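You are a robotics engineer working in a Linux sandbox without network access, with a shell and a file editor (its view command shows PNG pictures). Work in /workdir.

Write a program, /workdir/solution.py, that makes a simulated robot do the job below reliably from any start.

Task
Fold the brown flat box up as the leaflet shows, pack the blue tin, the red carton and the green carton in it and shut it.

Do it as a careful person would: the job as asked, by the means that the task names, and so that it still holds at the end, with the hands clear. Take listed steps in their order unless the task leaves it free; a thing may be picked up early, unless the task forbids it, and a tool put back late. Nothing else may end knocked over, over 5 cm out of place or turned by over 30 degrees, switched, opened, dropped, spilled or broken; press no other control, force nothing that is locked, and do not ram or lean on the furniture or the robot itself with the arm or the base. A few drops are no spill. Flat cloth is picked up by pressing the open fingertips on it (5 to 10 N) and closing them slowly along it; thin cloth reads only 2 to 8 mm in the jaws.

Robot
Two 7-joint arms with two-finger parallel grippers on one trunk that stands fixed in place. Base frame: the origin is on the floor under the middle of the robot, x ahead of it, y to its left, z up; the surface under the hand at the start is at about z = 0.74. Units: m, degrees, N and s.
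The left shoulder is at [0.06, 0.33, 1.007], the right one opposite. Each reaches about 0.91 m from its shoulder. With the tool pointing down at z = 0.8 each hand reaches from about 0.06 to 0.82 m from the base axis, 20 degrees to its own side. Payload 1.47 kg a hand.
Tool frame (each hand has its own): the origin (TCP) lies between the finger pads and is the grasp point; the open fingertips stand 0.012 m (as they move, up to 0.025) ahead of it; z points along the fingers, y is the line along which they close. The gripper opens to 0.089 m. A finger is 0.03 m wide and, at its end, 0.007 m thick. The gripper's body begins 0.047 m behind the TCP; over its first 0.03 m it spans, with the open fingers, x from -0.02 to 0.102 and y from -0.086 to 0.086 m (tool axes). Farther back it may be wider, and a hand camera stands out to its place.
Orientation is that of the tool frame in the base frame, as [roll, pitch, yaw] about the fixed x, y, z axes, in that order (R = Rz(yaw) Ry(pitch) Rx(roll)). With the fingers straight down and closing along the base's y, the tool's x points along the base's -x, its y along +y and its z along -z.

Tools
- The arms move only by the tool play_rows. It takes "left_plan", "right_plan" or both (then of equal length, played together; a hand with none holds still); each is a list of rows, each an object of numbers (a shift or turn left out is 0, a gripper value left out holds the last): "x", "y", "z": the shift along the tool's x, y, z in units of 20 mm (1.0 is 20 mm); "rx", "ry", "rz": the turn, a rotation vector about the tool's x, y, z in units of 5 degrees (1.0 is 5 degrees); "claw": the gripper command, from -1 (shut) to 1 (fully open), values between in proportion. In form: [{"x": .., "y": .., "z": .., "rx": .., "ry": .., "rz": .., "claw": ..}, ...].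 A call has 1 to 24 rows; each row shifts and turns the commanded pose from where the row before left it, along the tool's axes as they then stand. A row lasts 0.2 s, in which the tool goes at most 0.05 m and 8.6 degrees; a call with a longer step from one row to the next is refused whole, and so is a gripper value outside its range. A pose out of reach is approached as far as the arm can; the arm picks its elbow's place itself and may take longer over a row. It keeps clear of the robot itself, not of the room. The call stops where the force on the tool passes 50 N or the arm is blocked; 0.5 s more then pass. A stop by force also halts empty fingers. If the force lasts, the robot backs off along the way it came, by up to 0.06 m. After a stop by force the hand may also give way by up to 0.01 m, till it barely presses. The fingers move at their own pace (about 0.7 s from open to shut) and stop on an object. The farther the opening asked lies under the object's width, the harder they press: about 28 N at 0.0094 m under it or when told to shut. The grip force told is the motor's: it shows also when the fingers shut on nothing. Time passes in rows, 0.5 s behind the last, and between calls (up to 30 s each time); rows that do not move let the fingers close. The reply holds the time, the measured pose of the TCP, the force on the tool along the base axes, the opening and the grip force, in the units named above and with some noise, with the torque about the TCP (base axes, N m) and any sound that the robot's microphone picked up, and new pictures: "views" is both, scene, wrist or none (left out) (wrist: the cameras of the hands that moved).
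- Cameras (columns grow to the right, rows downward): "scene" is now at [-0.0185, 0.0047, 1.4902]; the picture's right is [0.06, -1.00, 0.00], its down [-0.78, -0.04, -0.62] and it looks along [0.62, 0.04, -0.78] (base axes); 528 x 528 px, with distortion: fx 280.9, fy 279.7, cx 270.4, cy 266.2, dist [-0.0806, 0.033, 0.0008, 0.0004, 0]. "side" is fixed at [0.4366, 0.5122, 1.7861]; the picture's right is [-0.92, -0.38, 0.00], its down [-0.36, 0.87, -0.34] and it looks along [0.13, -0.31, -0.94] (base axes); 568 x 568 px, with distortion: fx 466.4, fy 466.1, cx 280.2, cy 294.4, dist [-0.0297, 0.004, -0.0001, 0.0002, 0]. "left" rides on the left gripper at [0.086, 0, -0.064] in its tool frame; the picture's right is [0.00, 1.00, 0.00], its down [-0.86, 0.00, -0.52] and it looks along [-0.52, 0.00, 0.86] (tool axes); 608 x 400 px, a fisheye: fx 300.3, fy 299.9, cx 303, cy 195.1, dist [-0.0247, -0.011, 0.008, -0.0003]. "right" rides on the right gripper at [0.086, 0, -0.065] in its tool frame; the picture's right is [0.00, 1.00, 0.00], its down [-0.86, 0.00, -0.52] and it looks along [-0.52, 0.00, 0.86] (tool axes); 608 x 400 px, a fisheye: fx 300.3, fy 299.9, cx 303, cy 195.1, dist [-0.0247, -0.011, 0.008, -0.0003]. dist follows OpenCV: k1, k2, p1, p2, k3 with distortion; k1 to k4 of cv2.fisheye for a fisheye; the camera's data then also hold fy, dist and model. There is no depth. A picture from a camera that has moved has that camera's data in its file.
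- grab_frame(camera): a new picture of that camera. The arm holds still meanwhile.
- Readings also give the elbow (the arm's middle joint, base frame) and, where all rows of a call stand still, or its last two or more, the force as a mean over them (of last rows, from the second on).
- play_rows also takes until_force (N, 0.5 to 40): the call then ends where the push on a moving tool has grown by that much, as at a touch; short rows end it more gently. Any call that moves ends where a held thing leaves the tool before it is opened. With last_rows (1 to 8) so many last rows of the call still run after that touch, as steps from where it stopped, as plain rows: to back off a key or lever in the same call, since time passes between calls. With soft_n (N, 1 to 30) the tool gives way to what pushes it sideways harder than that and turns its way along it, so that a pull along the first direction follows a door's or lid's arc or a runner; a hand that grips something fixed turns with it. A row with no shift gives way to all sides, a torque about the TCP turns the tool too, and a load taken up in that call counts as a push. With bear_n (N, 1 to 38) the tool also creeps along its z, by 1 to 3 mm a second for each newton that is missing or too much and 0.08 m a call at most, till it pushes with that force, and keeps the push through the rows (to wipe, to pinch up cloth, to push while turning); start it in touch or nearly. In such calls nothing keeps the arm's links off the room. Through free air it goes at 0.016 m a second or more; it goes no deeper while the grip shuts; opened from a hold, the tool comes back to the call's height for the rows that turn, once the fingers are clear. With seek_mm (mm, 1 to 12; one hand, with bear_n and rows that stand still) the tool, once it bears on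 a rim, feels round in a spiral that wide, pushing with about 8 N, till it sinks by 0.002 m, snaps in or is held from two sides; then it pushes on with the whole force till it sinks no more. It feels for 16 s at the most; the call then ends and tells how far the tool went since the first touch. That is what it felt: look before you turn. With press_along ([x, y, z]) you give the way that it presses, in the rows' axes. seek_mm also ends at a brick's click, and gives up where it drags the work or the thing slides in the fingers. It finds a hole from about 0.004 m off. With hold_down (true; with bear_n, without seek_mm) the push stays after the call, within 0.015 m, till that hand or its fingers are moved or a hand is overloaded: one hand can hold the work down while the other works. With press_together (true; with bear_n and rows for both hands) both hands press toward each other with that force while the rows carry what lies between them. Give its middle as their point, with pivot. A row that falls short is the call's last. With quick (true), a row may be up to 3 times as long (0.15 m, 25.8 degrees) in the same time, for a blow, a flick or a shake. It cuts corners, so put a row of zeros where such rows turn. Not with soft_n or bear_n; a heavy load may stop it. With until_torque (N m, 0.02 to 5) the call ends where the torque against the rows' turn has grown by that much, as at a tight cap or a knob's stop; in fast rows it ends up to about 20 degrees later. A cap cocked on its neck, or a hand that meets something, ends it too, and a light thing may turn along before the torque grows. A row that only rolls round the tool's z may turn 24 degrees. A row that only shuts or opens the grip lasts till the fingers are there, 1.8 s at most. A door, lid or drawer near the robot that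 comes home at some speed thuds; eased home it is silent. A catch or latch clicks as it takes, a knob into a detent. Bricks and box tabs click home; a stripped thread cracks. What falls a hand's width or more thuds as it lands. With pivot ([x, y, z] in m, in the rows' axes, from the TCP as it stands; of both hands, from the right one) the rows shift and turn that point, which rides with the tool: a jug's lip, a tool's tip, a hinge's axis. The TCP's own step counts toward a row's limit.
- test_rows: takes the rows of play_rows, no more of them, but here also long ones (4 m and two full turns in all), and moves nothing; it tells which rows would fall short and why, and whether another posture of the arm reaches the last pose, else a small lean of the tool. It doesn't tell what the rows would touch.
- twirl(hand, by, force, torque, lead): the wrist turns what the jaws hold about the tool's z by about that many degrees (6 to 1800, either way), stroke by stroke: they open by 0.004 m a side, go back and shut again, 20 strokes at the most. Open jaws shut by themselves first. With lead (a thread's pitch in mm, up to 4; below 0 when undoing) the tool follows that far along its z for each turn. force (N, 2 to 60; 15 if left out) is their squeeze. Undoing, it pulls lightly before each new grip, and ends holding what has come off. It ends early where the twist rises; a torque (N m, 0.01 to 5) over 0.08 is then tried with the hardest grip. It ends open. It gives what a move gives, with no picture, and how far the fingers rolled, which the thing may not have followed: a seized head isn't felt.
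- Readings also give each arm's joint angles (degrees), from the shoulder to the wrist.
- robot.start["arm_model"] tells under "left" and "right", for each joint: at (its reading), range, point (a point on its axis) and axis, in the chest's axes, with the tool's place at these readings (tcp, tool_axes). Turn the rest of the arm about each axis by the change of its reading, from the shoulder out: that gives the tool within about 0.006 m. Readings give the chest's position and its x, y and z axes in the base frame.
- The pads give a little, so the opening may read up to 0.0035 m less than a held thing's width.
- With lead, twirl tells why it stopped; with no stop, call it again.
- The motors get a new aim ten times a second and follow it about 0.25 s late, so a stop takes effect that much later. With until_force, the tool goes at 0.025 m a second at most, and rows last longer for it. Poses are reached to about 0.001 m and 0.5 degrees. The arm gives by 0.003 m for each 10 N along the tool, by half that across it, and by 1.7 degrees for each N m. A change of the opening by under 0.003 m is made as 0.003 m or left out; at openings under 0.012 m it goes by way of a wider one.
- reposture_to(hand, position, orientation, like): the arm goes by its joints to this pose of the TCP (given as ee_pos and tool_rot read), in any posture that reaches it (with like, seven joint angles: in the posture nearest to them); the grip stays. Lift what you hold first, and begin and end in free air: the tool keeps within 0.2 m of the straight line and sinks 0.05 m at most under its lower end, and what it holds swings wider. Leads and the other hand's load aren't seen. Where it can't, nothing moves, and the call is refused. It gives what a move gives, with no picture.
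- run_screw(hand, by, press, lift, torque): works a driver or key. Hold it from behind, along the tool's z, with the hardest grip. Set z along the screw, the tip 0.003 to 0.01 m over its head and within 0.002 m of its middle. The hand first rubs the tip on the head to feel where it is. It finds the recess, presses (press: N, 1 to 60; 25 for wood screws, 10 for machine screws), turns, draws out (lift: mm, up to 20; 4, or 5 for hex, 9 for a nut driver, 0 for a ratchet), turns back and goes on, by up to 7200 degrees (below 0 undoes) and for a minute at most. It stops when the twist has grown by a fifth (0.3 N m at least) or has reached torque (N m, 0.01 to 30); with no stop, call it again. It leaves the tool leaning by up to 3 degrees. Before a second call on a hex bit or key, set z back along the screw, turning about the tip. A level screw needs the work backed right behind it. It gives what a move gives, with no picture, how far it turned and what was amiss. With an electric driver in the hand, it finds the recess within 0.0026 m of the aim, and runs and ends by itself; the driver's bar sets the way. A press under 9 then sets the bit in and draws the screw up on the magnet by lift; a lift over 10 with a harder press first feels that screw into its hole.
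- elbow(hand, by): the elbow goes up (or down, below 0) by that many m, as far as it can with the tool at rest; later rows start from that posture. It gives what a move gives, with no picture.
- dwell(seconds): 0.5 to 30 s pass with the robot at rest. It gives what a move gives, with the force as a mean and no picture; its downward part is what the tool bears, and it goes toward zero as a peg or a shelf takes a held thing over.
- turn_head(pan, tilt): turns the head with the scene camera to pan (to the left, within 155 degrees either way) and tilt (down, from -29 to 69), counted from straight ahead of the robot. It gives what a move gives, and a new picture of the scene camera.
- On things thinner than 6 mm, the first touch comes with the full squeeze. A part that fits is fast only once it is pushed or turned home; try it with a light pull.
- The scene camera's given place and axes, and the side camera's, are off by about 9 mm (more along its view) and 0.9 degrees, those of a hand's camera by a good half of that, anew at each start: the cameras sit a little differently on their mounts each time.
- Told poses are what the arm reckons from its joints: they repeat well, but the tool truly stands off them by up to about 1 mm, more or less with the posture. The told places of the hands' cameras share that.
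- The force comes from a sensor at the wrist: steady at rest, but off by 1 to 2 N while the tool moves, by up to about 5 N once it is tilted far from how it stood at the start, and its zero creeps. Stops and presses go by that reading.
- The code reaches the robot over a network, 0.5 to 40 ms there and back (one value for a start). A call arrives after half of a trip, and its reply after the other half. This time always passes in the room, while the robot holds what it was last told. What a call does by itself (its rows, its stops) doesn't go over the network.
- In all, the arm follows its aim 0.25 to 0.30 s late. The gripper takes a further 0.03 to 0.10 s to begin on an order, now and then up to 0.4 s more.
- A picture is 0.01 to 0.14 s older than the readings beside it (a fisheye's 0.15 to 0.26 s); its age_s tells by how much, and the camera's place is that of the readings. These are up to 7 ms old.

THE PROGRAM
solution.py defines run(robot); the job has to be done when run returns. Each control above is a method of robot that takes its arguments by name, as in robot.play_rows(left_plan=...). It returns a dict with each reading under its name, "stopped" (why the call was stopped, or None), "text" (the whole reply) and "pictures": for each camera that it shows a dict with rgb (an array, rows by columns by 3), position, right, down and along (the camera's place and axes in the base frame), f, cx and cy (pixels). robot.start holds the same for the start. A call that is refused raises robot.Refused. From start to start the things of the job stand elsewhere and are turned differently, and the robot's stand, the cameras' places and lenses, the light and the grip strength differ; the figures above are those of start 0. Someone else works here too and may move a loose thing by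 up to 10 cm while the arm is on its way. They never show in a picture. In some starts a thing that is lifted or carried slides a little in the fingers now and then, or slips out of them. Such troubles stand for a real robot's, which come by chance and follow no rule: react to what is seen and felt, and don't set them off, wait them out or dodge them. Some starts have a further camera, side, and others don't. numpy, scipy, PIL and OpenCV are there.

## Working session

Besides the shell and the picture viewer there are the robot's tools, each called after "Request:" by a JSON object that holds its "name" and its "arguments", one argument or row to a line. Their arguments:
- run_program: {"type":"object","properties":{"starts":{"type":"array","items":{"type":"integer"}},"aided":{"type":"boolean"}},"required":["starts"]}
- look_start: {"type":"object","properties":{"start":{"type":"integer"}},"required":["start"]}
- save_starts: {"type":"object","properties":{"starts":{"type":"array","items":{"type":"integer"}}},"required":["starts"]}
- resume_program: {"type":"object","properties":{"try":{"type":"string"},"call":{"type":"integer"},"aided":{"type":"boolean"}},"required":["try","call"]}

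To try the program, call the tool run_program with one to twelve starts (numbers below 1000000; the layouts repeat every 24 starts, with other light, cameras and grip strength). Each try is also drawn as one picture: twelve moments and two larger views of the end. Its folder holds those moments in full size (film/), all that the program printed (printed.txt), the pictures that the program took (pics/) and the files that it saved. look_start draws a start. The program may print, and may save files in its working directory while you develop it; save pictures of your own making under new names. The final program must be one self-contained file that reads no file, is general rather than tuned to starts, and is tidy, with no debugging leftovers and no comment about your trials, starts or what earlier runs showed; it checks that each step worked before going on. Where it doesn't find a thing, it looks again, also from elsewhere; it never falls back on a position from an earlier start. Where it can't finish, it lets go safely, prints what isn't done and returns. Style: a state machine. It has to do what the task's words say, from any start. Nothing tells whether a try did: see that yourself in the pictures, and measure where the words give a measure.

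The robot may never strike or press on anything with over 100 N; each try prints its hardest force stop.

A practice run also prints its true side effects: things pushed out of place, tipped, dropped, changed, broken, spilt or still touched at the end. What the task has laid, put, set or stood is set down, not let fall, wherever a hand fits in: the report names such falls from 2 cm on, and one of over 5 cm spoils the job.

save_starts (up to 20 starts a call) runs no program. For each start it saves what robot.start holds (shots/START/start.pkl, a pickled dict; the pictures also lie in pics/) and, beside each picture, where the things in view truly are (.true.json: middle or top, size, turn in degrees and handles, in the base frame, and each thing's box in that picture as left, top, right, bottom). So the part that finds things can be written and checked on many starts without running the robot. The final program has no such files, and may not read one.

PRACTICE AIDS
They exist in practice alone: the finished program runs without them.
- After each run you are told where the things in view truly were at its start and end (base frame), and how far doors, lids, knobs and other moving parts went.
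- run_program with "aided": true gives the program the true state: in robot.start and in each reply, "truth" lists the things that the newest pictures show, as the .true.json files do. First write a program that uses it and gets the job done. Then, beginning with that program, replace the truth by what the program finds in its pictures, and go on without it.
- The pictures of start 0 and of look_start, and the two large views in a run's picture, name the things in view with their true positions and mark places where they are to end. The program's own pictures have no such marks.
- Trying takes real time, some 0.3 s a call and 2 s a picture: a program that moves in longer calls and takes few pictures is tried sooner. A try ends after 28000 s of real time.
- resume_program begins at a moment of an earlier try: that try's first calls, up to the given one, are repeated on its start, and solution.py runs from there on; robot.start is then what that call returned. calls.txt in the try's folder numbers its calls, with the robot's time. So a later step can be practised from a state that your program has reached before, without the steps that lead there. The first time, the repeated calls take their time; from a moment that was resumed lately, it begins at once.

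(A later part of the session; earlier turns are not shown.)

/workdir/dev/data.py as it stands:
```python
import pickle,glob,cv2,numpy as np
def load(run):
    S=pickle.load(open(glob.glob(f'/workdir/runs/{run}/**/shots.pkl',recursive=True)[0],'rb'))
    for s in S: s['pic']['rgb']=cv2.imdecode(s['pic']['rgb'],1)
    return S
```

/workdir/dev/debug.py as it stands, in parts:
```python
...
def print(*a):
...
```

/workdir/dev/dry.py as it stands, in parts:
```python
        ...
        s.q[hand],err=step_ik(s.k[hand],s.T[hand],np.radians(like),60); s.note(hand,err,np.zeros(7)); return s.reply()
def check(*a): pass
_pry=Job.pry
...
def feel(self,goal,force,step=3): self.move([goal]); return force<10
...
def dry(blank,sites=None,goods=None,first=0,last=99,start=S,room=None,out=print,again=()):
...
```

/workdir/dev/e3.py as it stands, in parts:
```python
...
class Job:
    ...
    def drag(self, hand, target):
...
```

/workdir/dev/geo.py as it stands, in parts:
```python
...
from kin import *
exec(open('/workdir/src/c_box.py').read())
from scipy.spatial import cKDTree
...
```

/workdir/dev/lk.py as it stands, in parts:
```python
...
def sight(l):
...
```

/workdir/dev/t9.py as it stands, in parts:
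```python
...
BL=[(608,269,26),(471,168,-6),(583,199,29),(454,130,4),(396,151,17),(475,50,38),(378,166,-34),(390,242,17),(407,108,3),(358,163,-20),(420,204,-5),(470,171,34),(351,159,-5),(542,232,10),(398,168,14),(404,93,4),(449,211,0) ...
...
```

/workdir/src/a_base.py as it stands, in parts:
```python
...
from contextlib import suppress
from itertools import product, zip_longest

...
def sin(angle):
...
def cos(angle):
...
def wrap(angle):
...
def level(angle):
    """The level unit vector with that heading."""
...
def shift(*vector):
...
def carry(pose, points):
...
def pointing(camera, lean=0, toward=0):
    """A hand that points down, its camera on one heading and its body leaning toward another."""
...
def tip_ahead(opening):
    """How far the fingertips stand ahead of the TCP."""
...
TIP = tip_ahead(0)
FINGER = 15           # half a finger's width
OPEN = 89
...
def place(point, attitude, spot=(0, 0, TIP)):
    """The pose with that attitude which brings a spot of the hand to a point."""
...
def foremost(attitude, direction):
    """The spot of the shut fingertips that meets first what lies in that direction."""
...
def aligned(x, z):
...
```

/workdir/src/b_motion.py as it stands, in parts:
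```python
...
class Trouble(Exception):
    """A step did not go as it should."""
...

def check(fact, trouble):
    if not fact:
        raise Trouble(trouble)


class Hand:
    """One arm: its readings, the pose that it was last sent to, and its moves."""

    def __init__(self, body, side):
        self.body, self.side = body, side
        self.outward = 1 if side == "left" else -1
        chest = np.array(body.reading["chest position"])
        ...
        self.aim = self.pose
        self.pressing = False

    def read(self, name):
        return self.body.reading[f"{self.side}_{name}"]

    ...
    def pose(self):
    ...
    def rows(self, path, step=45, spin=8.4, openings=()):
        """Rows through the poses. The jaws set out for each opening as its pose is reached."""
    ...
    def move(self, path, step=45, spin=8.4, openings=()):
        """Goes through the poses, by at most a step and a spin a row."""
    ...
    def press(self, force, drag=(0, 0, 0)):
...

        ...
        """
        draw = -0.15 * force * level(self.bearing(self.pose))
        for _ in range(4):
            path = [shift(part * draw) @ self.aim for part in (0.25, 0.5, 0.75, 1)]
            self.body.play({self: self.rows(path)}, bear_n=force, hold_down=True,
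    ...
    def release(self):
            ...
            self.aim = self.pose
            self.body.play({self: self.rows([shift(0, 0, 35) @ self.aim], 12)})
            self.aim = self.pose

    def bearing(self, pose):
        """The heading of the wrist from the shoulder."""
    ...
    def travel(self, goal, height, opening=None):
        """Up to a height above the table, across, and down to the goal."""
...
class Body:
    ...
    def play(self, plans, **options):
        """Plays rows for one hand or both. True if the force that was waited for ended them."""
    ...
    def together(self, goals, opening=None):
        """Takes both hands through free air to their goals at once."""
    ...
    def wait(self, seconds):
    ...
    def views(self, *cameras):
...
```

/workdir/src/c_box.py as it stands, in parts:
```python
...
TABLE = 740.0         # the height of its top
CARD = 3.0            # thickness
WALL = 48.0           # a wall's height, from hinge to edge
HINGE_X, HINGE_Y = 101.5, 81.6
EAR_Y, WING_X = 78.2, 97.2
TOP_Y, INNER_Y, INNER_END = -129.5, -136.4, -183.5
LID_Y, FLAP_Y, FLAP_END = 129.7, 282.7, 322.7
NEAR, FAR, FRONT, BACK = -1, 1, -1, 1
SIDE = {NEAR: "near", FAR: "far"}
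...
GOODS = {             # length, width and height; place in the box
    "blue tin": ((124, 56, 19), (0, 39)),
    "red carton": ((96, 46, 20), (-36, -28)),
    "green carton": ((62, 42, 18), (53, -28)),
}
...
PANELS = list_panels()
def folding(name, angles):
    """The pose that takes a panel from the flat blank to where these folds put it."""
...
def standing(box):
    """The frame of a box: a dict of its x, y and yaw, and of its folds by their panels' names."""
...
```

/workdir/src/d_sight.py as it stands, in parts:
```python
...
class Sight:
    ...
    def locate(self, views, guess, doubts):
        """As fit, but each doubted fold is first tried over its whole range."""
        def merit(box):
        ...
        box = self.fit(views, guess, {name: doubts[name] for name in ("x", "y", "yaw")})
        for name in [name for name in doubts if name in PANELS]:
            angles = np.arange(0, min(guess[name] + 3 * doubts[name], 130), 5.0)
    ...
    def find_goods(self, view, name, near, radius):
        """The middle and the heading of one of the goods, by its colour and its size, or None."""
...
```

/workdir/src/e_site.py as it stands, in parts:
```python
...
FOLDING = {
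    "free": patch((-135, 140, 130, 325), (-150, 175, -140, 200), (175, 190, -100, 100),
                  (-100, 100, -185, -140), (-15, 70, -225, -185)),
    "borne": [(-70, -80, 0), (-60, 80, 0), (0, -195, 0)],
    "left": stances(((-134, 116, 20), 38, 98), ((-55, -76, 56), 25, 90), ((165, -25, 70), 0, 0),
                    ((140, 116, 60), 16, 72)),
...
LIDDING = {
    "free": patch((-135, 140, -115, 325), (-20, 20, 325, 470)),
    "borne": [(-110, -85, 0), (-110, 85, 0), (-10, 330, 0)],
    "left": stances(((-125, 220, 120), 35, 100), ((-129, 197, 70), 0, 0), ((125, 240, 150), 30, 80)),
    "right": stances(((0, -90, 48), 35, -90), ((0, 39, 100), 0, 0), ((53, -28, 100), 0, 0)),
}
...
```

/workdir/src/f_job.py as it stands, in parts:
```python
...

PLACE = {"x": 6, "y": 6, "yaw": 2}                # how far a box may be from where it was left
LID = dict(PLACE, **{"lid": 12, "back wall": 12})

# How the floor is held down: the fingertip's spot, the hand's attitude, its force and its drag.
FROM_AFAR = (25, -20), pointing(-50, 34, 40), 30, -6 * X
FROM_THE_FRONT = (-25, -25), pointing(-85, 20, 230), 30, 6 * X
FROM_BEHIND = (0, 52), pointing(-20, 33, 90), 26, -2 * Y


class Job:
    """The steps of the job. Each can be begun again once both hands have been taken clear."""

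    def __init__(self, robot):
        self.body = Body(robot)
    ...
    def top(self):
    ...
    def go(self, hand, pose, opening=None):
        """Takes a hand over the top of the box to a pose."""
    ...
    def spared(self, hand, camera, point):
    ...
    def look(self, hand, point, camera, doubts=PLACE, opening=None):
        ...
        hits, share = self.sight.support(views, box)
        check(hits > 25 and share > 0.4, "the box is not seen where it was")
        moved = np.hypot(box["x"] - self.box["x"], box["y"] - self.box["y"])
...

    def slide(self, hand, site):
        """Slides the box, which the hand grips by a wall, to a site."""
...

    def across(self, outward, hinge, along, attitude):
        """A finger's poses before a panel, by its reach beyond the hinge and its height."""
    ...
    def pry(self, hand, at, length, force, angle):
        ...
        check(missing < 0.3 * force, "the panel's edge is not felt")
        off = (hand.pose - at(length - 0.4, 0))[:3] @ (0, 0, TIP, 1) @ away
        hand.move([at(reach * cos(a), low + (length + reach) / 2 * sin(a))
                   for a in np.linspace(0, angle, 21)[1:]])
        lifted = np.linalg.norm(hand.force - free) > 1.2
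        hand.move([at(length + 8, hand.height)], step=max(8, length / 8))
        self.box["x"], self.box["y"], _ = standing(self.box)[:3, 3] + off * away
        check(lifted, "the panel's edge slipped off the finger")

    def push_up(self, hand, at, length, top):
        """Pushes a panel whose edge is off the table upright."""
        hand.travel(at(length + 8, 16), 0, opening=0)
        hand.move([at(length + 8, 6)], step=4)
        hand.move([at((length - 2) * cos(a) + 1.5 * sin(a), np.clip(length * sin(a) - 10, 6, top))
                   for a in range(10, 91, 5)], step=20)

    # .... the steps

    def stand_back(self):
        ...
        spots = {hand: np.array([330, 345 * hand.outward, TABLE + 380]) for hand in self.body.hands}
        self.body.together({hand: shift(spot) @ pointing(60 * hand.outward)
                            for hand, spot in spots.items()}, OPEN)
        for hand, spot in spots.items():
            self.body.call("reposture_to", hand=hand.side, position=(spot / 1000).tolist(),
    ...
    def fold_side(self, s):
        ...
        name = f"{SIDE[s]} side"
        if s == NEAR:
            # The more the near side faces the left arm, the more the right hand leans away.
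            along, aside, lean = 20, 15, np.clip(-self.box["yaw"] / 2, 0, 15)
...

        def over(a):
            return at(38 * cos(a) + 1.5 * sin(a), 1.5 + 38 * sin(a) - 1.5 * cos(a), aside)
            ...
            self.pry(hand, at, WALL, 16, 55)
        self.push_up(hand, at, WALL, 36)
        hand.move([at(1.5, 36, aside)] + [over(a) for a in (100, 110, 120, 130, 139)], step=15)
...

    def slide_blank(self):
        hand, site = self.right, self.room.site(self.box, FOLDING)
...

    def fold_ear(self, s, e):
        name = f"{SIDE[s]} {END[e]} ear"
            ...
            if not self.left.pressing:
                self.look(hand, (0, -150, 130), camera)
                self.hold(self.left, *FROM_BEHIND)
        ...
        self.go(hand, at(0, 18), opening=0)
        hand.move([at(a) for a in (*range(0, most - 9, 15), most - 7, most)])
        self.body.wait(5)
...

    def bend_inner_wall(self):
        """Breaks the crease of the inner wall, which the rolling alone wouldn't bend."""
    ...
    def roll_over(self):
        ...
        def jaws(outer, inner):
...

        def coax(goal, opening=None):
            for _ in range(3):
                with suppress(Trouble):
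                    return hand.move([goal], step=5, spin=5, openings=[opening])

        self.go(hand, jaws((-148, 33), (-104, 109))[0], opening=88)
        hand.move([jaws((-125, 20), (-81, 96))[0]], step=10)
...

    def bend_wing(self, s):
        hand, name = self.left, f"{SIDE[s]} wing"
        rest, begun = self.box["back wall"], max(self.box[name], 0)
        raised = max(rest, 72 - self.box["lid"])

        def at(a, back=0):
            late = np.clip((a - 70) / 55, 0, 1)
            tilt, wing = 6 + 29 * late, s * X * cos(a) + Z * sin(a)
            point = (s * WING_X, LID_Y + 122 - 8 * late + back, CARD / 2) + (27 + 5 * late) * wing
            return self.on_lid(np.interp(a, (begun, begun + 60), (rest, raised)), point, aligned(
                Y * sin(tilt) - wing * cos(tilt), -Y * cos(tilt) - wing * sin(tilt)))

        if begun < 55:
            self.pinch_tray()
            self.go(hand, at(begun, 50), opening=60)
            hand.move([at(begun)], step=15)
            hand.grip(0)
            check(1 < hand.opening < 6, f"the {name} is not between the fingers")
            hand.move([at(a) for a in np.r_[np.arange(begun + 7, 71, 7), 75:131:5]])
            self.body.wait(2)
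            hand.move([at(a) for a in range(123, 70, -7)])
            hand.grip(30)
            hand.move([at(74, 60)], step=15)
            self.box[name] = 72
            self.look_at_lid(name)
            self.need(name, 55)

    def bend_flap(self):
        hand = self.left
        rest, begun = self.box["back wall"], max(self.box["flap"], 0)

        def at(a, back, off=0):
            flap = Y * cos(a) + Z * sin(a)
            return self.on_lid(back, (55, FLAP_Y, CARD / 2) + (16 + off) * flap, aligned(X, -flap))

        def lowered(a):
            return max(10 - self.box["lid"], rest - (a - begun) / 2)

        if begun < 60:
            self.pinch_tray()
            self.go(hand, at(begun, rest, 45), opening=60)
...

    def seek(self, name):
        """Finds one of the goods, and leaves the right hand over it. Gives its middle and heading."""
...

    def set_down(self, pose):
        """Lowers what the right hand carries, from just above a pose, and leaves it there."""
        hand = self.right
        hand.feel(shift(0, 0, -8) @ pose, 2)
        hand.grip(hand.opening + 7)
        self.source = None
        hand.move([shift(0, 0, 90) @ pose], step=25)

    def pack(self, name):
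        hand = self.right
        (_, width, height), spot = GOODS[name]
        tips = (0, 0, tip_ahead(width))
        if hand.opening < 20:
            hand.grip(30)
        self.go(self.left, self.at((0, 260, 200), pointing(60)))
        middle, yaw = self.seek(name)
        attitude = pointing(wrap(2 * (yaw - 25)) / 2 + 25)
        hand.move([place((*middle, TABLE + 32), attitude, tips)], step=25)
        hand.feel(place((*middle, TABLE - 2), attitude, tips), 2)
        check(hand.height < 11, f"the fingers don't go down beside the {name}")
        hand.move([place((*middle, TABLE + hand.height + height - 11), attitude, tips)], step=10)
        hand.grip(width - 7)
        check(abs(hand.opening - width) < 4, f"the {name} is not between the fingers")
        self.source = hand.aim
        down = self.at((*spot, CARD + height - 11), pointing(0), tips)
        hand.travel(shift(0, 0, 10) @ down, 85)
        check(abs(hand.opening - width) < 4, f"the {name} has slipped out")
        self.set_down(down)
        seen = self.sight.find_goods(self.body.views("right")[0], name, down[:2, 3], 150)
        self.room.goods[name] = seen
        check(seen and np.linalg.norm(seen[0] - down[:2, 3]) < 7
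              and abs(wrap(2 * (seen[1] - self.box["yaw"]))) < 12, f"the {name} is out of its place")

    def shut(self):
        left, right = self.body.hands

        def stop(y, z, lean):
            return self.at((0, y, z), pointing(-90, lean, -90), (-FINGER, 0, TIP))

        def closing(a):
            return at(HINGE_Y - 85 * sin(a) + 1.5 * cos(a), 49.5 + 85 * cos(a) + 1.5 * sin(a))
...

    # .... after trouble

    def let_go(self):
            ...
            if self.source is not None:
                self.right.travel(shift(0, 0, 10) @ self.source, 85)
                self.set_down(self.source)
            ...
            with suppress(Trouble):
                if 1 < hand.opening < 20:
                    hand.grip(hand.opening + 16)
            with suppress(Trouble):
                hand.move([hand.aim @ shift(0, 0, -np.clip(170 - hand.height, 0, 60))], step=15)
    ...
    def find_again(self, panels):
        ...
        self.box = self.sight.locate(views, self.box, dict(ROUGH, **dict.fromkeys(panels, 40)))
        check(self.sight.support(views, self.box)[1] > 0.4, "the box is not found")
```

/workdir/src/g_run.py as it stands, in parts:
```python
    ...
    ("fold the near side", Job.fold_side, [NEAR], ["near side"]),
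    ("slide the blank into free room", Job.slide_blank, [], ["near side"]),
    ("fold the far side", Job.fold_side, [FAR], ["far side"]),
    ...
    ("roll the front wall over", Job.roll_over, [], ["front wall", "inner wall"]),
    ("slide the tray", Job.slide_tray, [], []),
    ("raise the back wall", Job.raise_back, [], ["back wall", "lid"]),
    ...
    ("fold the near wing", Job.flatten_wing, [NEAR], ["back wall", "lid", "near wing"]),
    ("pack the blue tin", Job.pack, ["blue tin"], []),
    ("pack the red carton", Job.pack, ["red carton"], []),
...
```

View /workdir/v/a.png

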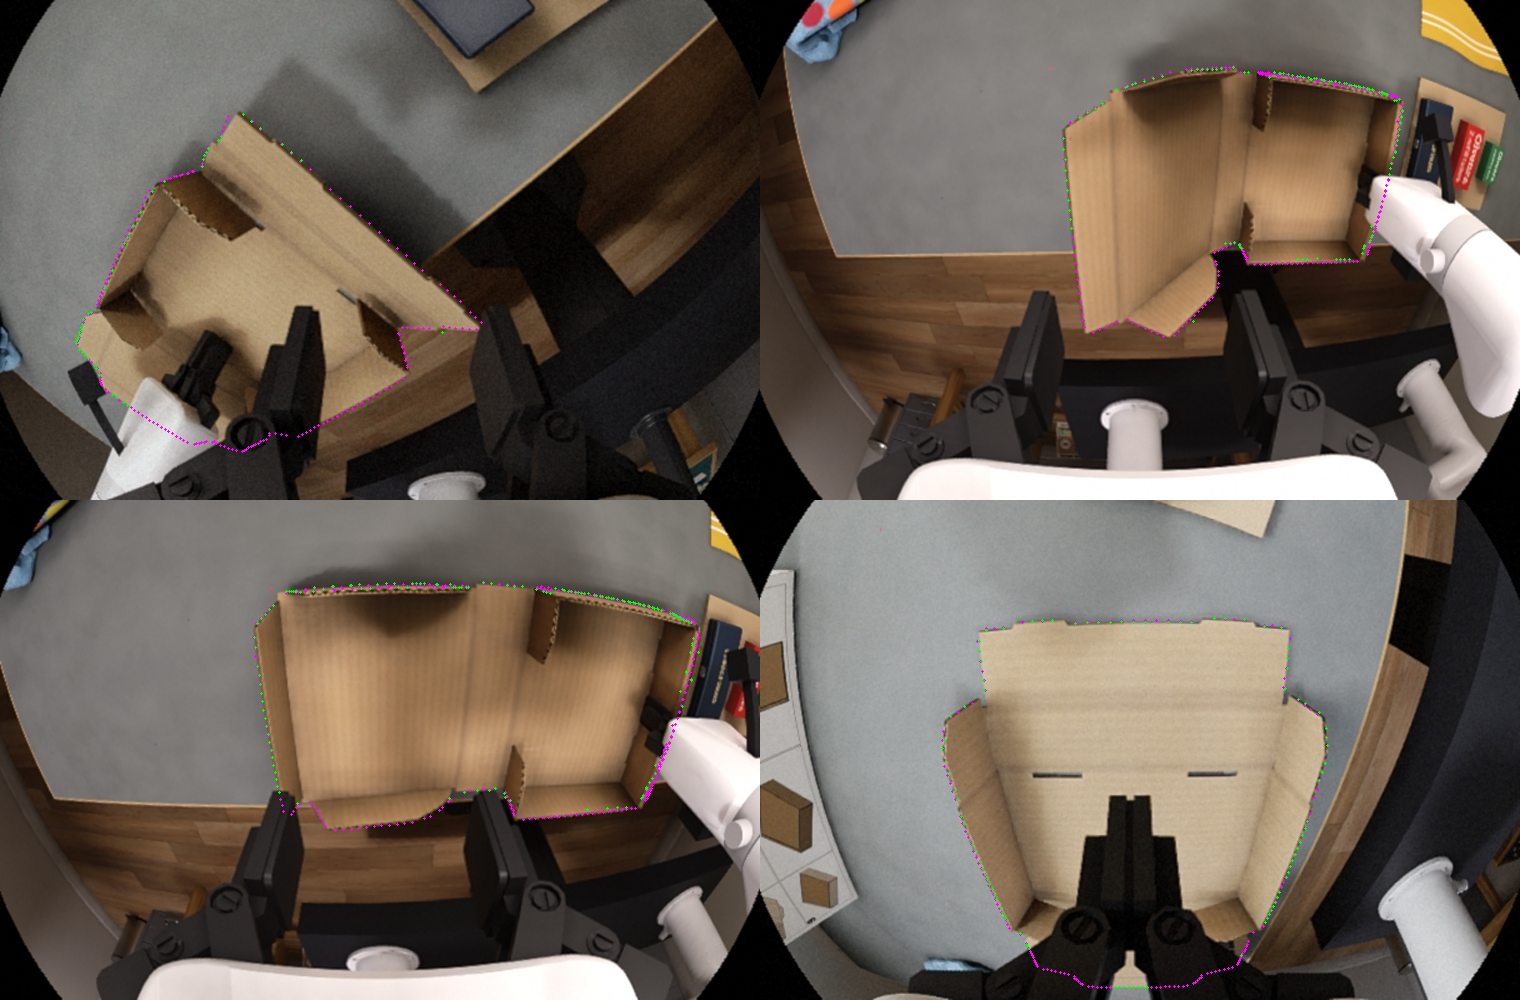

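```bash
cd /workdir; python3 - <<'E'
import re
def sub(path,a,b,n=1):
    s=open(path).read(); assert s.count(a)>=1,(path,a); 
    if n==1: assert s.count(a)==1,(path,a,s.count(a))
    open(path,'w').write(s.replace(a,b))
def cut(path,a,b,new):
    s=open(path).read(); i=s.index(a); j=s.index(b,i); open(path,'w').write(s[:i]+new+s[j:])
F='src/f_job.py'; M='src/b_motion.py'
sub('src/a_base.py','import product, zip_longest','import zip_longest')
# motion
sub(M,'''def check(fact, trouble):
    if not fact:
        raise Trouble(trouble)
''','''def check(fact, trouble):
    if not fact:
        raise Trouble(trouble)


def coax(move, *arguments, **options):
    """Takes a move up again where card that springs about in the fingers has stopped it."""
    for _ in range(3):
        with suppress(Trouble):
            return move(*arguments, **options)
''')
sub(M,'''        self.pressing = False

    def read''','''        self.pressing = False
        self.drawn = np.zeros(3)      # how far the hand has drawn back while it presses

    def read''')
sub(M,'''        draw = -0.15 * force * level(self.bearing(self.pose))
        for _ in range(4):
''','''        self.drawn, draw = np.zeros(3), -0.15 * force * level(self.bearing(self.pose))
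        for _ in range(4):
            self.drawn += draw
''')
sub(M,'''            self.body.play({self: self.rows([shift(0, 0, 35) @ self.aim], 12)})
''','''            path = [shift(z * Z - self.drawn) @ self.aim for z in (18, 35)]
            self.body.play({self: self.rows(path, 6)})
''')
# sight
sub('src/d_sight.py','''        """As fit, but each doubted fold is first tried over its whole range."""''','''        """As fit, but each fold that is in much doubt is first tried over its whole range."""''')
sub('src/d_sight.py','''for name in doubts if name in PANELS]''','''for name in doubts if name in PANELS and doubts[name] > 10]''')
# job
cut(F,'PLACE = {','class Job','''PLACE = {"x": 6, "y": 6, "yaw": 2}                # how far a box may be from where it was left
PINNED = {"x": 1, "y": 1, "yaw": 0.5}             # and one that has been held down meanwhile
SIDES = {"near side": 4, "far side": 4}
LID = {"back wall": 4, "lid": 4}

# How the floor is held down: the fingertip's spot, the hand's attitude, its force and its drag.
FROM_AFAR = (25, -20), pointing(-50, 34, 40), 30, -6 * X
FROM_THE_FRONT = (-25, -25), pointing(-85, 20, 230), 30, 6 * X
FROM_BEHIND = (0, 52), pointing(-20, 33, 90), 26, -2 * Y
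IN_THE_TRAY = (0, 0), pointing(-85, 18, 250), 30, 2 * Y


''')
sub(F,'share > 0.4, "the box is not seen','share > 0.27, "the box is not seen')
cut(F,'    def slide(self','    def across(','')
cut(F,'        off = (hand.pose','    # .... the steps','''        off = (hand.pose - at(length - 0.4, 0))[:3] @ (0, 0, TIP, 1) @ away
        hand.move([at(reach * cos(a), low + (length + 3 * reach) / 4 * sin(a))
                   for a in np.linspace(0, angle, 21)[1:]])
        hand.move([at(length + 8, hand.height)], step=max(8, length / 8))
        self.box["x"], self.box["y"], _ = standing(self.box)[:3, 3] + off * away

    def push_up(self, hand, at, length):
        """Pushes a panel whose edge is off the table upright."""
        outside = length + max(8, length / 10)
        hand.travel(at(outside, 16), 0, opening=0)
        hand.move([at(outside, 4)], step=4)
        hand.move([at((length - 2) * cos(a) + 1.5 * sin(a), max(0.85 * length * sin(a) - 5, 4))
                   for a in range(5, 91, 5)], step=25)

''')
sub(F,'''        self.body.together({hand: shift(spot) @ pointing(60 * hand.outward)
                            for hand, spot in spots.items()}, OPEN)
''','''        with suppress(Trouble):
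            self.body.together({hand: shift(spot) @ pointing(60 * hand.outward)
                                for hand, spot in spots.items()}, OPEN)
''')
cut(F,'        if s == NEAR:\n            # The more','        def over(a)','''        along, aside = (20, 15) if s == NEAR else (-25, 80)
        self.hold(holder, *(FROM_AFAR if s == NEAR else FROM_THE_FRONT))
        moved = self.look(hand, (s * 160, -30, 65), 180, {**PLACE, name: 1})
        check(moved < 12, "the box has been moved")
        camera = self.spared(hand, self.spared(hand, 180, (s * 150, s * along, 0)),
                             (s * 85, s * (along + aside), 0))
        at = self.across(90 - 90 * s, HINGE_X, along, pointing(camera))

''')
sub(F,'self.push_up(hand, at, WALL, 36)','self.push_up(hand, at, WALL)')
cut(F,'    def slide_blank','    def fold_ear','''    def slide(self, needs):
        """Takes the box by its near side and slides it to where there is the room that it needs."""
        hand, site = self.right, self.room.site(self.box, needs)
        self.go(self.left, standing(site) @ place((60, 220, 130), pointing(30)))
        leaning = shift(-20 * cos(self.box["near side"]), 0, 0)
        grip = place((-HINGE_X, -15, 20), pointing(90))
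        self.go(hand, standing(self.box) @ leaning @ grip, opening=45)
        hand.grip(0)
        check(1 < hand.opening < 6, "the near side is not between the fingers")
        self.box["x"], self.box["y"], _ = (standing(self.box) @ leaning)[:3, 3]
        hand.move([standing({name: self.box[name] + part * (site[name] - self.box[name])
                             for name in site}) @ grip for part in (0.25, 0.5, 0.75, 1)], 15, 4)
        self.box.update(site)
        hand.grip(40)

''')
sub(F,'self.look(hand, (0, -150, 130), camera)','self.look(hand, (0, -150, 130), camera, PLACE | SIDES)')
cut(F,'''        hand.move([at(a) for a in (*range(0, most - 9''','    def bend_inner_wall','''        free = hand.force
        hand.move([at(0), at(20)], step=15)
        check(np.linalg.norm(hand.force - free) > 0.7, f"the {name} is not felt")
        hand.move([at(a) for a in (*range(30, most - 9, 15), most - 7, most)])
        self.body.wait(5)
        hand.move([at(a) for a in (135, 120, 105, 90, 70)])
        self.box.update({name: 0.57 * most, f"{SIDE[s]} side": 74})

    def raise_front(self):
        hand = self.right
        self.hold(self.left, *FROM_BEHIND)
        at = self.across(-90, HINGE_Y, 0, pointing(self.spared(hand, -90, (0, INNER_END, 0))))
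        if self.box["front wall"] < 8:
            self.pry(hand, at, 102, 11, 42)
        self.push_up(hand, at, 102)
        hand.move([at(40, 82), at(95, 90)], step=15)
        self.box["front wall"] = 40
        self.look(hand, (0, -170, 150), -45, {**PINNED, **SIDES, "front wall": 15}, 50)
        self.need("front wall", 25, 60)

''')
cut(F,'        def coax(goal','    def bend_wing','''        def ease(goal, opening=None):
            coax(hand.move, [goal], step=5, spin=5, openings=[opening])

        self.go(hand, jaws((-148, 33), (-104, 109))[0], opening=88)
        hand.move([jaws((-125, 20), (-81, 96))[0]], step=10)
        hand.move([jaws((-82, 27), (-38, 103))[0]], step=6)
        path, openings = zip(*[jaws((-82, 27), inner)
                               for inner in np.linspace((-38, 103), (-49, 78), 8)[1:]])
        with suppress(LostHold):
            hand.move(path, step=2, spin=3, openings=openings)
        for tips in (((-82, 22), (-50, 58)), ((-82, 20), (-54, 40)),
                     ((-82.5, 20), (-60, 28)), ((-83, 19), (-67, 20))):
            goal, opening = jaws(*tips)
            ease(shift(0, 0, -4) @ goal)
            ease(hand.aim, opening)
        self.box.update({"front wall": 90, "wall top": 55, "inner wall": 122})
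        coax(self.left.release)
        for tips, opening in ((((-83, 17), (-70, 17)), 18), (((-83, 8), (-73, 8)), 13)):
            ease(jaws(*tips)[0])
            ease(hand.aim, 0)
            thickness = hand.opening
            ease(hand.aim, opening)
        check(7 < thickness < 13, "the front wall is not doubled between the fingers")
        self.latch(ease)

    def latch(self, ease):
        """One hand presses the rolled wall down while the other eases its tabs into their slots."""
        ridge = pointing(90, 25, 90)
        clicks = self.body.clicks
        coax(self.go, self.left, self.at((-55, -76, 66), ridge))
        coax(self.left.move, [self.at((-55, -76, 56), ridge)], step=5)
        coax(self.left.press, 28)
        for opening in (14, 12, 16, 14):
            if self.body.clicks < clicks + 2:
                ease(self.right.aim, 0)
                ease(self.right.aim, opening)
        check(self.body.clicks >= clicks + 2, "the tabs have not clicked home")
        ease(self.right.aim, 30)
        self.left.release()
        self.box.update({"wall top": 81, "inner wall": 98, "near side": 89, "far side": 89,
                         "near front ear": 90, "far front ear": 90})

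    def hold_tray(self):
        if not self.right.pressing:
            self.look(self.left, (0, 230, self.top() + 60), 90)
            self.hold(self.right, *IN_THE_TRAY)

    def on_lid(self, back, lid, point, attitude, spot=(0, 0, TIP)):
        """A pose at a point of the flat lid, with the back wall and the lid at some angles."""
        folds = {"back wall": back, "lid": lid}
        return standing(self.box) @ folding("lid", folds) @ place(point, attitude, spot)

    def behind(self, y, z, lean=25):
        """The left hand's pose for pushing on the back wall or the lid from outside."""
        return self.at((0, y, z), pointing(90, lean, 90), (-FINGER, 0, TIP))

    def push_back_wall(self, seconds):
        """Goes in under the raised lid and holds the back wall itself upright for a while."""
        hand, at = self.left, self.behind
        hand.travel(at(270, 45, 38), 150, opening=0)
        free = hand.force
        hand.move([at(150, 32, 38), at(125, 32, 38), at(105, 38, 32), at(84, 44)], step=12)
        self.body.wait(seconds)
        pushing = hand.force
        hand.move([at(100, 42, 30), at(135, 45, 35)], step=15)
        check(np.linalg.norm(pushing - free) > 2.5, "the back wall is not felt")

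    def raise_back(self):
        hand, at = self.left, self.across(90, HINGE_Y, 0, pointing(90))
        self.hold_tray()
        length = (FLAP_END if self.box["flap"] < 45 else FLAP_Y + 2) - HINGE_Y
        if self.box["back wall"] + self.box["lid"] < 3:
            self.pry(hand, at, length, 6, 35)
        if self.box["back wall"] + self.box["lid"] < 40:
            self.push_up(hand, at, length)
            self.body.wait(2)
            hand.move([at(length, 0.85 * length)], step=25)
            self.box["lid"] = 24
        self.push_back_wall(3)
        hand.move([self.behind(260, 110)], step=25)
        self.box["back wall"] = 44
        self.look(hand, (-40, 200, self.top() + 60), 160, {**PINNED, "back wall": 3, "lid": 12}, 60)
        self.need("lid", 3, 60)

''')
cut(F,'    def bend_wing','    def seek(','''    def bend_wing(self, s):
        hand, name = self.left, f"{SIDE[s]} wing"
        rest, lid, begun = self.box["back wall"], self.box["lid"], max(self.box[name], 0)

        def at(a, off=0):
            late = np.clip((a - 70) / 55, 0, 1)
            tilt, wing = 6 + 29 * late, s * X * cos(a) + Z * sin(a)
            point = (s * WING_X, LID_Y + 122 - 8 * late + off, CARD / 2) + (27 + 5 * late) * wing
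            back = np.interp(a, (begun, begun + 60), (rest, max(rest, 72 - lid)))
            return self.on_lid(back, lid, point, aligned(
                Y * sin(tilt) - wing * cos(tilt), -Y * cos(tilt) - wing * sin(tilt)))

        if begun < 55:
            self.hold_tray()
            self.go(hand, at(begun, 50), opening=60)
            hand.move([at(begun)], step=15)
            hand.grip(0)
            hand.move([at(a) for a in np.r_[np.arange(begun + 7, 71, 7), 75:131:5]])
            check(1 < hand.opening < 6, f"the {name} is not between the fingers")
            self.body.wait(2)
            hand.move([at(a) for a in range(123, 70, -7)])
            hand.grip(30)
            hand.move([at(74, 60)], step=15)
            self.box[name] = 72

    def bend_flap(self):
        """Folds the flap by its free edge. The lid sinks meanwhile, so that the hand stays upright."""
        hand = self.left

        def at(back, lid, a, off=0):
            flap = Y * cos(a) + Z * sin(a)
            point = (55, FLAP_Y, CARD / 2) + (16 + off) * flap
            return self.on_lid(back, lid, point, aligned(X, -flap))

        begun = [self.box[name] for name in ("back wall", "lid", "flap")]
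        bent, rest = (1, 9, 122), (7, 14, 72)
        if self.box["flap"] < 60:
            self.hold_tray()
            self.go(hand, at(*begun, 45), opening=70)
            hand.move([at(*begun)], step=15)
            hand.grip(0)
            hand.move([at(*folds) for folds in np.linspace(begun, bent, 18)[1:]])
            check(1 < hand.opening < 6, "the flap is not between the fingers")
            self.body.wait(5)
            hand.move([at(*folds) for folds in np.linspace(bent, rest, 8)[1:]])
            hand.grip(30)
            hand.move([at(*rest, 60)], step=15)
            self.box.update(zip(("back wall", "lid", "flap"), rest))

    def flatten_wing(self, s):
        """Presses a wing down on the lid, so that it springs back no farther than upright."""
        hand, name, attitude = self.left, f"{SIDE[s]} wing", pointing(90)

        def at(a, raised, radius, out=0):
            folds = {panel: raised * self.box[panel] for panel in ("back wall", "lid")}
            x, z = WING_X + out + radius * cos(a) + 1.5 * sin(a), 1.5 + radius * sin(a) - 1.5 * cos(a)
            point = carry(folding("lid", folds), (s * x, LID_Y + 85, z))
            return self.at(point, attitude, foremost(attitude, -s * X))

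        self.hold_tray()
        self.go(hand, at(70, 1, 20, 20), opening=0)
        free = hand.force
        hand.move([at(90, 1, 22), at(105, 0.7, 26), at(120, 0.3, 29), at(135, 0, 31),
                   at(148, 0, 31, -2), at(160, 0, 31, -3)], step=8)
        self.body.wait(5)
        pushing = hand.force
        hand.move([at(135, 0, 31), at(110, 0, 31), at(90, 0.5, 31), at(78, 0.5, 31, 8)], step=15)
        check(np.linalg.norm(pushing - free) > 1.8, f"the {name} is not felt")
        self.box.update({name: 88, "back wall": 3, "lid": 5})

''')
cut(F,'    def set_down','    # .... after trouble','''    def set_down(self, pose):
        """Lowers what the right hand carries to a pose, and leaves it there."""
        hand = self.right
        hand.feel(shift(0, 0, -8) @ pose, 2)
        check(hand.pose[2, 3] < pose[2, 3] + 8, "something is in the way")
        hand.grip(hand.opening + 7)
        self.source = None
        hand.move([shift(0, 0, 90) @ pose], step=25)

    def watch_tray(self):
        """The left hand looks where the tray is, from over the lid."""
        self.look(self.left, (30, 225, self.top() + 55), 45, PLACE | LID, OPEN)

    def pack(self, name):
        hand = self.right
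        (_, width, height), spot = GOODS[name]
        tips = (0, 0, tip_ahead(width))
        middle, yaw = self.seek(name)
        attitude = pointing(wrap(2 * (yaw - 25)) / 2 + 25)
        hand.move([place((*middle, TABLE + 32), attitude, tips)], step=25)
        hand.feel(place((*middle, TABLE - 2), attitude, tips), 2)
        check(hand.height < 11, f"the fingers don't go down beside the {name}")
        hand.move([place((*middle, TABLE + hand.height + height - 11), attitude, tips)], step=10)
        hand.grip(width - 7)
        check(abs(hand.opening - width) < 4, f"the {name} is not between the fingers")
        self.source = hand.aim
        self.watch_tray()
        down = self.at((*spot, CARD + height - 11), pointing(0), tips)
        hand.travel(shift(0, 0, CLEAR) @ down, 0)
        check(abs(hand.opening - width) < 4, f"the {name} has slipped out")
        self.set_down(down)
        seen = self.sight.find_goods(self.body.views("right")[0], name, down[:2, 3], 150)
        self.room.goods[name] = seen
        check(seen and np.linalg.norm(seen[0] - down[:2, 3]) < 7
              and abs(wrap(2 * (seen[1] - self.box["yaw"]))) < 12, f"the {name} is out of its place")

    def shut(self):
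        left, right = self.body.hands
        at = self.behind

        def stop(y, z, lean):
            return self.at((0, y, z), pointing(-90, lean, -90), (-FINGER, 0, TIP))

        def closing(a):
            return at(HINGE_Y - 85 * sin(a) + 1.5 * cos(a), 49.5 + 85 * cos(a) + 1.5 * sin(a))

        right.travel(stop(-77, 90, 35), 115, opening=0)
        self.watch_tray()
        right.move([stop(-69, 64, 35)])
        check(right.feel(stop(-69, 48, 35), 3), "no front wall under the finger")
        right.move([shift(0, 0, -4) @ right.aim])
        self.go(left, at(290, 150, 38))
        self.push_back_wall(6)
        left.move([at(135, 60, 35), at(140, 110, 35), at(110, 125, 30), at(83, 130)], step=15)
        left.move([closing(a) for a in range(5, 41, 5)])
        for a in (50, 60, 64):
            check(not left.feel(closing(a), 12, step=5), "the lid's wings don't go in")
        right.move([shift(0, 0, 3) @ right.aim, stop(-69, 58, 8)], step=5, spin=5)
        for a in (70, 75):
            check(not left.feel(closing(a), 12, step=5), "the flap doesn't go in")
        right.move([stop(-109, 83, 8)], step=10)
        left.move([closing(a) for a in (80, 84, 87)], step=4)
        self.body.wait(8)
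        left.move([at(0, 70)], step=5)
        self.box.update({"back wall": 88, "lid": 89, "flap": 90})
        right.travel(self.at((-40, -220, 130), pointing(-60)), 115)
        self.look(left, (-60, 40, 150), 160, {**PLACE, "back wall": 3, "lid": 8})
        check(self.box["back wall"] + self.box["lid"] > 170, "the lid stands open")

''')
sub(F,'''        hand.travel(shift(0, 0, CLEAR) @ down, 0)''','''        hand.travel(shift(0, 0, 55) @ down, CARRYING)''')
sub(F,'self.right.travel(shift(0, 0, 10) @ self.source, 85)','self.right.travel(shift(0, 0, 30) @ self.source, CARRYING)')
sub(F,'LID = {"back wall": 4, "lid": 4}\n','LID = {"back wall": 4, "lid": 4}\nCARRYING = 97         # the height of the TCP at which goods clear the walls\n')
sub(F,'''                if 1 < hand.opening < 20:
                    hand.grip(hand.opening + 16)
''','''                if 1 < hand.opening < 55 and self.source is None:
                    hand.grip(60)
''')
sub(F,'[1] > 0.4, "the box is not found")','[1] > 0.3, "the box is not found")')
G='src/g_run.py'
sub(G,'Job.slide_blank, [], ["near side"]','Job.slide, [FOLDING], ["near side"]')
sub(G,'Job.slide_tray, [], []','Job.slide, [LIDDING], []')
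sub(G,'''    ("pack the blue tin"''','''    ("raise the lid", Job.raise_back, [], ["back wall", "lid"]),
    ("pack the blue tin"''')
E
sed -i 's/^def check(\*a): pass/def check(*a): pass/' dev/dry.py; cd dev; python3 dry.py
```

```text
 0 find the flat box          t 18 gap(94, 1, 6, 4) lim(27, 'l', 7, 1) err(0, 'r', 5) jump(8, 'r', 2, 3)
 1 fold the near side         t 37 gap(60, 14, 11, 15) lim(57, 'l', 4, 1) err(0, 'r', 16) jump(13, 'r', 1, 7)
 2 slide the blank into free  t 14 gap(89, 14, 11, 1) lim(50, 'l', 4, 2) err(0, 'r', 6) jump(7, 'r', 7, 3)
 3 fold the far side          t 48 gap(13, 6, 5, 16) lim(14, 'l', 7, 17) err(0, 'r', 7) jump(7, 'r', 7, 2)
 4 fold the far back ear      t 20 gap(86, 6, 8, 1) lim(13, 'l', 7, 1) err(0, 'l', 5) jump(7, 'l', 7, 2)
 5 fold the near back ear     t 15 gap(71, 0, 1, 3) lim(10, 'l', 4, 1) err(0, 'l', 4) jump(17, 'l', 1, 1)
 6 fold the far front ear     t 22 gap(111, 6, 4, 8) lim(19, 'l', 4, 3) err(0, 'r', 9) jump(22, 'l', 1, 3)
 7 fold the near front ear    t 14 gap(113, 0, 3, 3) lim(41, 'r', 7, 1) err(0, 'r', 4) jump(11, 'r', 4, 1)
 8 raise the front wall       t 22 gap(141, 2, 1, 7) lim(38, 'r', 7, 7) err(0, 'r', 9) jump(8, 'r', 6, 1)
 9 bend the inner wall        t 18 gap(38, 12, 11, 4) lim(47, 'r', 4, 1) err(0, 'r', 7) jump(16, 'r', 7, 1)
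10 roll the front wall over   t 53 gap(26, 2, 8, 21) lim(27, 'l', 4, 22) err(0, 'r', 31) jump(14, 'r', 7, 1)
11 slide the tray             t 12 gap(25, 2, 9, 1) lim(28, 'l', 4, 1) err(0, 'r', 5) jump(7, 'l', 5, 1)
12 raise the back wall        t 52 gap(89, 0, 4, 15) lim(18, 'l', 7, 18) err(0, 'r', 5) jump(10, 'l', 7, 18)
13 bend the near wing         t 20 gap(93, 8, 10, 4) lim(10, 'l', 4, 2) err(0, 'l', 7) jump(10, 'l', 7, 5)
14 bend the far wing          t 19 gap(104, 8, 10, 4) lim(5, 'l', 7, 1) err(0, 'l', 7) jump(7, 'l', 7, 1)
15 fold the flap              t 20 gap(92, 11, 10, 4) lim(43, 'l', 4, 5) err(0, 'l', 7) jump(9, 'l', 7, 5)
16 fold the far wing          t 14 gap(189, 8, 8, 2) lim(45, 'l', 4, 2) err(0, 'l', 3) jump(8, 'l', 7, 1)
17 fold the near wing         t 13 gap(180, 8, 8, 2) lim(6, 'l', 4, 1) err(0, 'l', 3) jump(12, 'l', 2, 1)
18 raise the lid              t 29 gap(89, 0, 4, 6) lim(8, 'l', 4, 1) err(0, 'l', 9) jump(10, 'l', 7, 9)
19 pack the blue tin          t 21 gap(97, 1, 11, 11) lim(19, 'l', 7, 7) err(0, 'r', 11) jump(10, 'r', 4, 8)
20 pack the red carton        t 16 gap(98, 1, 10, 1) lim(34, 'r', 4, 2) err(0, 'r', 10) jump(10, 'r', 4, 1)
21 pack the green carton      t 16 gap(148, 1, 11, 10) lim(31, 'r', 4, 3) err(0, 'r', 10) jump(9, 'r', 4, 7)
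22 shut the lid               t 60 gap(81, 3, 0, 17) lim(13, 'l', 7, 23) err(0, 'r', 21) jump(9, 'r', 7, 15)
2.1629655361175537
```

```bash
cd /workdir/dev; sed -i 's#open(.v/cal.pkl.#open("/workdir/v/cal.pkl"#; s#cv2.imwrite(.v/a.png.#cv2.imwrite("/workdir/v/a.png"#' t5.py; python3 t5.py; python3 - <<'E'
from t9 import *
o=''
for s in range(24):
    for again in ((),(1,)):
        r=dry(BL[s],((440,210,4),(440,105,4)),last=1,out=lambda *a:0,again=again)[1]
        o+=f" {s}:{r['gap'][0]}{r['gap'][1:] if r['gap'][0]<25 else ''}/{r['lim'][0]}{r['lim'][1]}{r['lim'][2]}"+('E' if r['err'][0]>1 else '')
print(o)
E
```

```text
0 [508. 230.  -3.] [548. 120.   0.] [28, 30]  3:g(13,6,5,16) 11:g(21,2,9,1) 14:l7=8@1 3.1s
2 [508. 220.  -3.] [548. 120.   3.] [26, 28]  3:g(13,6,5,16) 14:l7=7@1 3.3s
4 [356. 260.   3.] [444. 150.  12.] [22, 20]  3:g(12,6,5,16) 5:l4=7@1 6:j(28,l,1,3) 10:l4=8@22 11:g(19,2,9,1) 13:l4=6@2 14:l7=5@1 17:l4=1@1 18:l4=4@1 19:r4=7@4 4.2s
5 [476. 110.   0.] [476. 110.   0.] [32, 37]  3:g(16,6,5,16) 14:l7=8@1 3.9s
6 [364. 280.   6.] [436. 140.   0.] [20, 30]  1:g(10,22,6,12) 3:g(13,6,5,16) 5:l4=8@1 10:l4=9@20 11:g(2,2,9,1) 17:l4=8@1 4.1s
9 [364. 300.  12.] [428.  80.   0.] [20, 34]  1:g(19,22,6,12) 3:g(13,6,5,16) 5:l4=6@1 10:l4=8@22 11:g(-34,2,9,1) 14:l7=5@1 17:l4=6@1 18:l4=9@1 4.2s
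12 [364. 300.   9.] [412. 120.  -6.] [24, 28]  3:g(13,6,5,16) 5:l4=8@3 10:l4=8@22 11:g(-17,2,9,1) 17:l4=7@1 4.7s
14 [364. 300.   9.] [404. 140.  -6.] [25, 26]  3:g(13,6,5,16) 5:l4=8@3 10:l4=8@22 11:g(-8,2,9,1) 17:l4=6@1 18:l4=9@1 4.5s
15 [348. 280.   6.] [436.  90.   0.] [20, 29]  3:g(13,6,5,16) 5:l4=6@3 6:j(27,l,1,3) 10:l4=7@20 11:l4=9@1 11:g(-16,2,9,1) 14:l7=5@1 17:l4=8@1 4.2s
17 [364. 300.   9.] [404. 130.  -6.] [26, 24]  3:l7=9@18 3:g(13,6,5,16) 5:l4=8@3 10:l4=8@22 11:g(-12,2,9,1) 17:l4=6@1 18:l4=8@1 4.8s
18 [452. 220.   6.] [452. 190.   6.] [30, 40]  3:g(13,6,5,16) 17:l4=8@1 3.8s
23 [380. 280.   6.] [452. 120.   6.] [32, 34]  3:g(13,6,5,16) 6:j(31,l,3,3) 11:g(2,2,9,1) 14:l7=6@1 17:l4=6@1 18:l4=9@1 4.0s
 0:80/26r7 0:80/21r7 1:62/60r4 1:59/42r4 2:79/30r7 2:79/19r7 3:80/51r4 3:80/38r4 4:80/46r7 4:80/35r4 5:76/13r7 5:76/12r7 6:10(22, 6, 12)/48l4 6:10(22, 6, 13)/41r4 7:73/46l4 7:73/39r4 8:80/43r4 8:80/34r4 9:20(22, 6, 12)/48l4 9:20(22, 6, 13)/38r4 10:57/52l4 10:58/41r4 11:80/29r7 11:80/18r7 12:73/48l4 12:73/35r4 13:70/55r7 13:61/45r7 14:80/48l4 14:80/36r4 15:80/41r4 15:80/33r4 16:60/57l4 16:60/42r4 17:65/53l4 17:65/40r4 18:22(14, 11, 15)/58r4 18:22(14, 11, 16)/45r4 19:81/29r7 19:81/21r7 20:80/46r7 20:80/38r7 21:36/56l4 21:36/43r4 22:51/55l4 22:50/41r4 23:72/43r4 23:71/36r4
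```

```bash
cd /workdir; cat > dev/ed.py <<'E'
F='/workdir/src/f_job.py'; M='/workdir/src/b_motion.py'; G='/workdir/src/g_run.py'; V='/workdir/src/d_sight.py'; S='/workdir/src/e_site.py'; A='/workdir/src/a_base.py'; C='/workdir/src/c_box.py'
def sub(path,a,b):
    s=open(path).read(); assert s.count(a)==1,(path,a,s.count(a)); open(path,'w').write(s.replace(a,b))
def cut(path,a,b,new):
    s=open(path).read(); i=s.index(a); j=s.index(b,i); open(path,'w').write(s[:i]+new+s[j:])
E
cd dev; python3 - <<'E'
from ed import *
sub(F,'''        self.go(self.left, standing(site) @ place((60, 220, 130), pointing(30)))
''','''        leftmost = max(self.box, site, key=lambda box: box["y"])
        self.go(self.left, standing(leftmost) @ place((60, 220, 130), pointing(30)))
''')
sub(F,'''                Y * sin(tilt) - wing * cos(tilt), -Y''','''                s * (wing * cos(tilt) - Y * sin(tilt)), -Y''')
sub(S,'((-129, 197, 70), 0, 0)','((-137, 200, 110), 0, 0)')
E
python3 t5.py; python3 dry.py 1 | grep -E -B1 '^(1[1-9]|2)' | grep -v '^--' | cut -c1-130
```

```text
0 [508. 230.  -3.] [548. 120.   0.] [28, 30]  3:g(13,6,5,16) 3.5s
2 [508. 220.  -3.] [548. 120.   3.] [26, 28]  3:g(13,6,5,16) 2.9s
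4 [356. 260.   3.] [308. 250.  -9.] [22, 24]  3:g(12,6,5,16) 5:l4=7@1 6:j(28,l,1,3) 10:l4=8@22 17:l4=2@1 18:l4=4@1 19:r1=1@9E(318,r,12) 19:j(26,r,1,9) 4.1s
5 [476. 110.   0.] [476. 110.   0.] [32, 37]  3:g(16,6,5,16) 4.3s
6 [364. 280.   6.] [428. 140.   3.] [20, 29]  1:g(10,22,6,12) 3:g(13,6,5,16) 5:l4=8@1 10:l4=9@20 17:l4=4@1 18:l4=7@1 3.9s
9 [364. 300.  12.] [404.  90.  -3.] [20, 34]  1:g(19,22,6,12) 3:g(13,6,5,16) 5:l4=6@1 10:l4=8@22 13:l4=9@2 17:l4=4@1 18:l4=6@1 4.6s
12 [364. 300.   9.] [404. 150.  -3.] [24, 30]  3:g(13,6,5,16) 5:l4=8@3 10:l4=8@22 17:l4=4@1 18:l4=7@1 4.5s
14 [364. 300.   9.] [396. 140.  -6.] [25, 29]  3:g(13,6,5,16) 5:l4=8@3 10:l4=8@22 17:l4=5@1 18:l4=7@1 4.3s
15 [348. 280.   6.] [404. 100.  -3.] [20, 30]  3:g(13,6,5,16) 5:l4=6@3 6:j(27,l,1,3) 10:l4=7@20 11:l4=9@1 17:l4=4@1 18:l4=6@1 4.3s
17 [364. 300.   9.] [396. 140.  -6.] [26, 29]  3:l7=9@18 3:g(13,6,5,16) 5:l4=8@3 10:l4=8@22 17:l4=5@1 18:l4=7@1 4.6s
18 [452. 220.   6.] [452. 190.   6.] [30, 40]  3:g(13,6,5,16) 17:l4=8@1 4.1s
23 [380. 280.   6.] [436. 160.   6.] [32, 34]  3:g(13,6,5,16) 6:j(31,l,3,3) 17:l4=4@1 18:l4=6@1 4.6s
   again gap(29, 1, 5, 1) lim(24, 'r', 3, 5) err(0, 'r', 6)
11 slide the tray             t 13 gap(141, 12, 11, 2) lim(45, 'r', 4, 2) err(0, 'r', 5) jump(7, 'l', 6, 1)
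   again gap(94, 1, 6, 3) lim(41, 'r', 4, 5) err(0, 'r', 6)
12 raise the back wall        t 49 gap(89, 0, 4, 14) lim(21, 'l', 7, 17) err(0, 'r', 4) jump(10, 'l', 7, 17)
   again gap(94, 1, 6, 3) lim(29, 'l', 7, 1) err(0, 'r', 6)
13 bend the near wing         t 28 gap(93, 8, 10, 8) lim(10, 'l', 4, 6) err(0, 'r', 4) jump(10, 'l', 7, 9)
   again gap(94, 1, 6, 3) lim(33, 'l', 4, 1) err(0, 'r', 6)
14 bend the far wing          t 28 gap(39, 6, 9, 8) lim(39, 'l', 4, 8) err(0, 'r', 4) jump(8, 'l', 7, 5)
   again gap(94, 1, 6, 3) lim(48, 'r', 4, 1) err(0, 'r', 6)
15 fold the flap              t 29 gap(92, 11, 10, 8) lim(43, 'l', 4, 9) err(0, 'r', 4) jump(9, 'l', 7, 9)
   again gap(94, 1, 6, 3) lim(41, 'r', 4, 5) err(0, 'r', 6)
16 fold the far wing          t 22 gap(188, 8, 8, 2) lim(39, 'l', 4, 1) err(0, 'r', 4) jump(8, 'r', 7, 2)
   again gap(94, 1, 6, 3) lim(41, 'r', 4, 5) err(0, 'r', 6)
17 fold the near wing         t 21 gap(179, 8, 8, 6) lim(6, 'l', 4, 5) err(0, 'r', 4) jump(10, 'l', 6, 5)
   again gap(94, 1, 6, 3) lim(27, 'l', 4, 1) err(0, 'r', 6)
18 raise the lid              t 38 gap(89, 0, 4, 10) lim(21, 'l', 7, 13) err(0, 'r', 4) jump(10, 'l', 7, 13)
   again gap(94, 1, 6, 3) lim(29, 'l', 7, 1) err(0, 'r', 6)
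19 pack the blue tin          t 16 gap(97, 1, 11, 10) lim(39, 'r', 4, 1) err(0, 'r', 10) jump(10, 'r', 4, 7)
   again gap(94, 1, 6, 3) lim(48, 'r', 4, 5) err(0, 'r', 6)
20 pack the red carton        t 16 gap(173, 1, 11, 10) lim(34, 'r', 4, 2) err(0, 'r', 10) jump(7, 'r', 6, 1)
   again gap(94, 1, 6, 3) lim(48, 'r', 4, 5) err(0, 'r', 6)
21 pack the green carton      t 16 gap(148, 1, 11, 10) lim(31, 'r', 4, 3) err(0, 'r', 10) jump(9, 'r', 4, 7)
22 shut the lid               t 60 gap(81, 3, 0, 17) lim(13, 'l', 7, 23) err(0, 'r', 21) jump(10, 'r', 7, 15)
```

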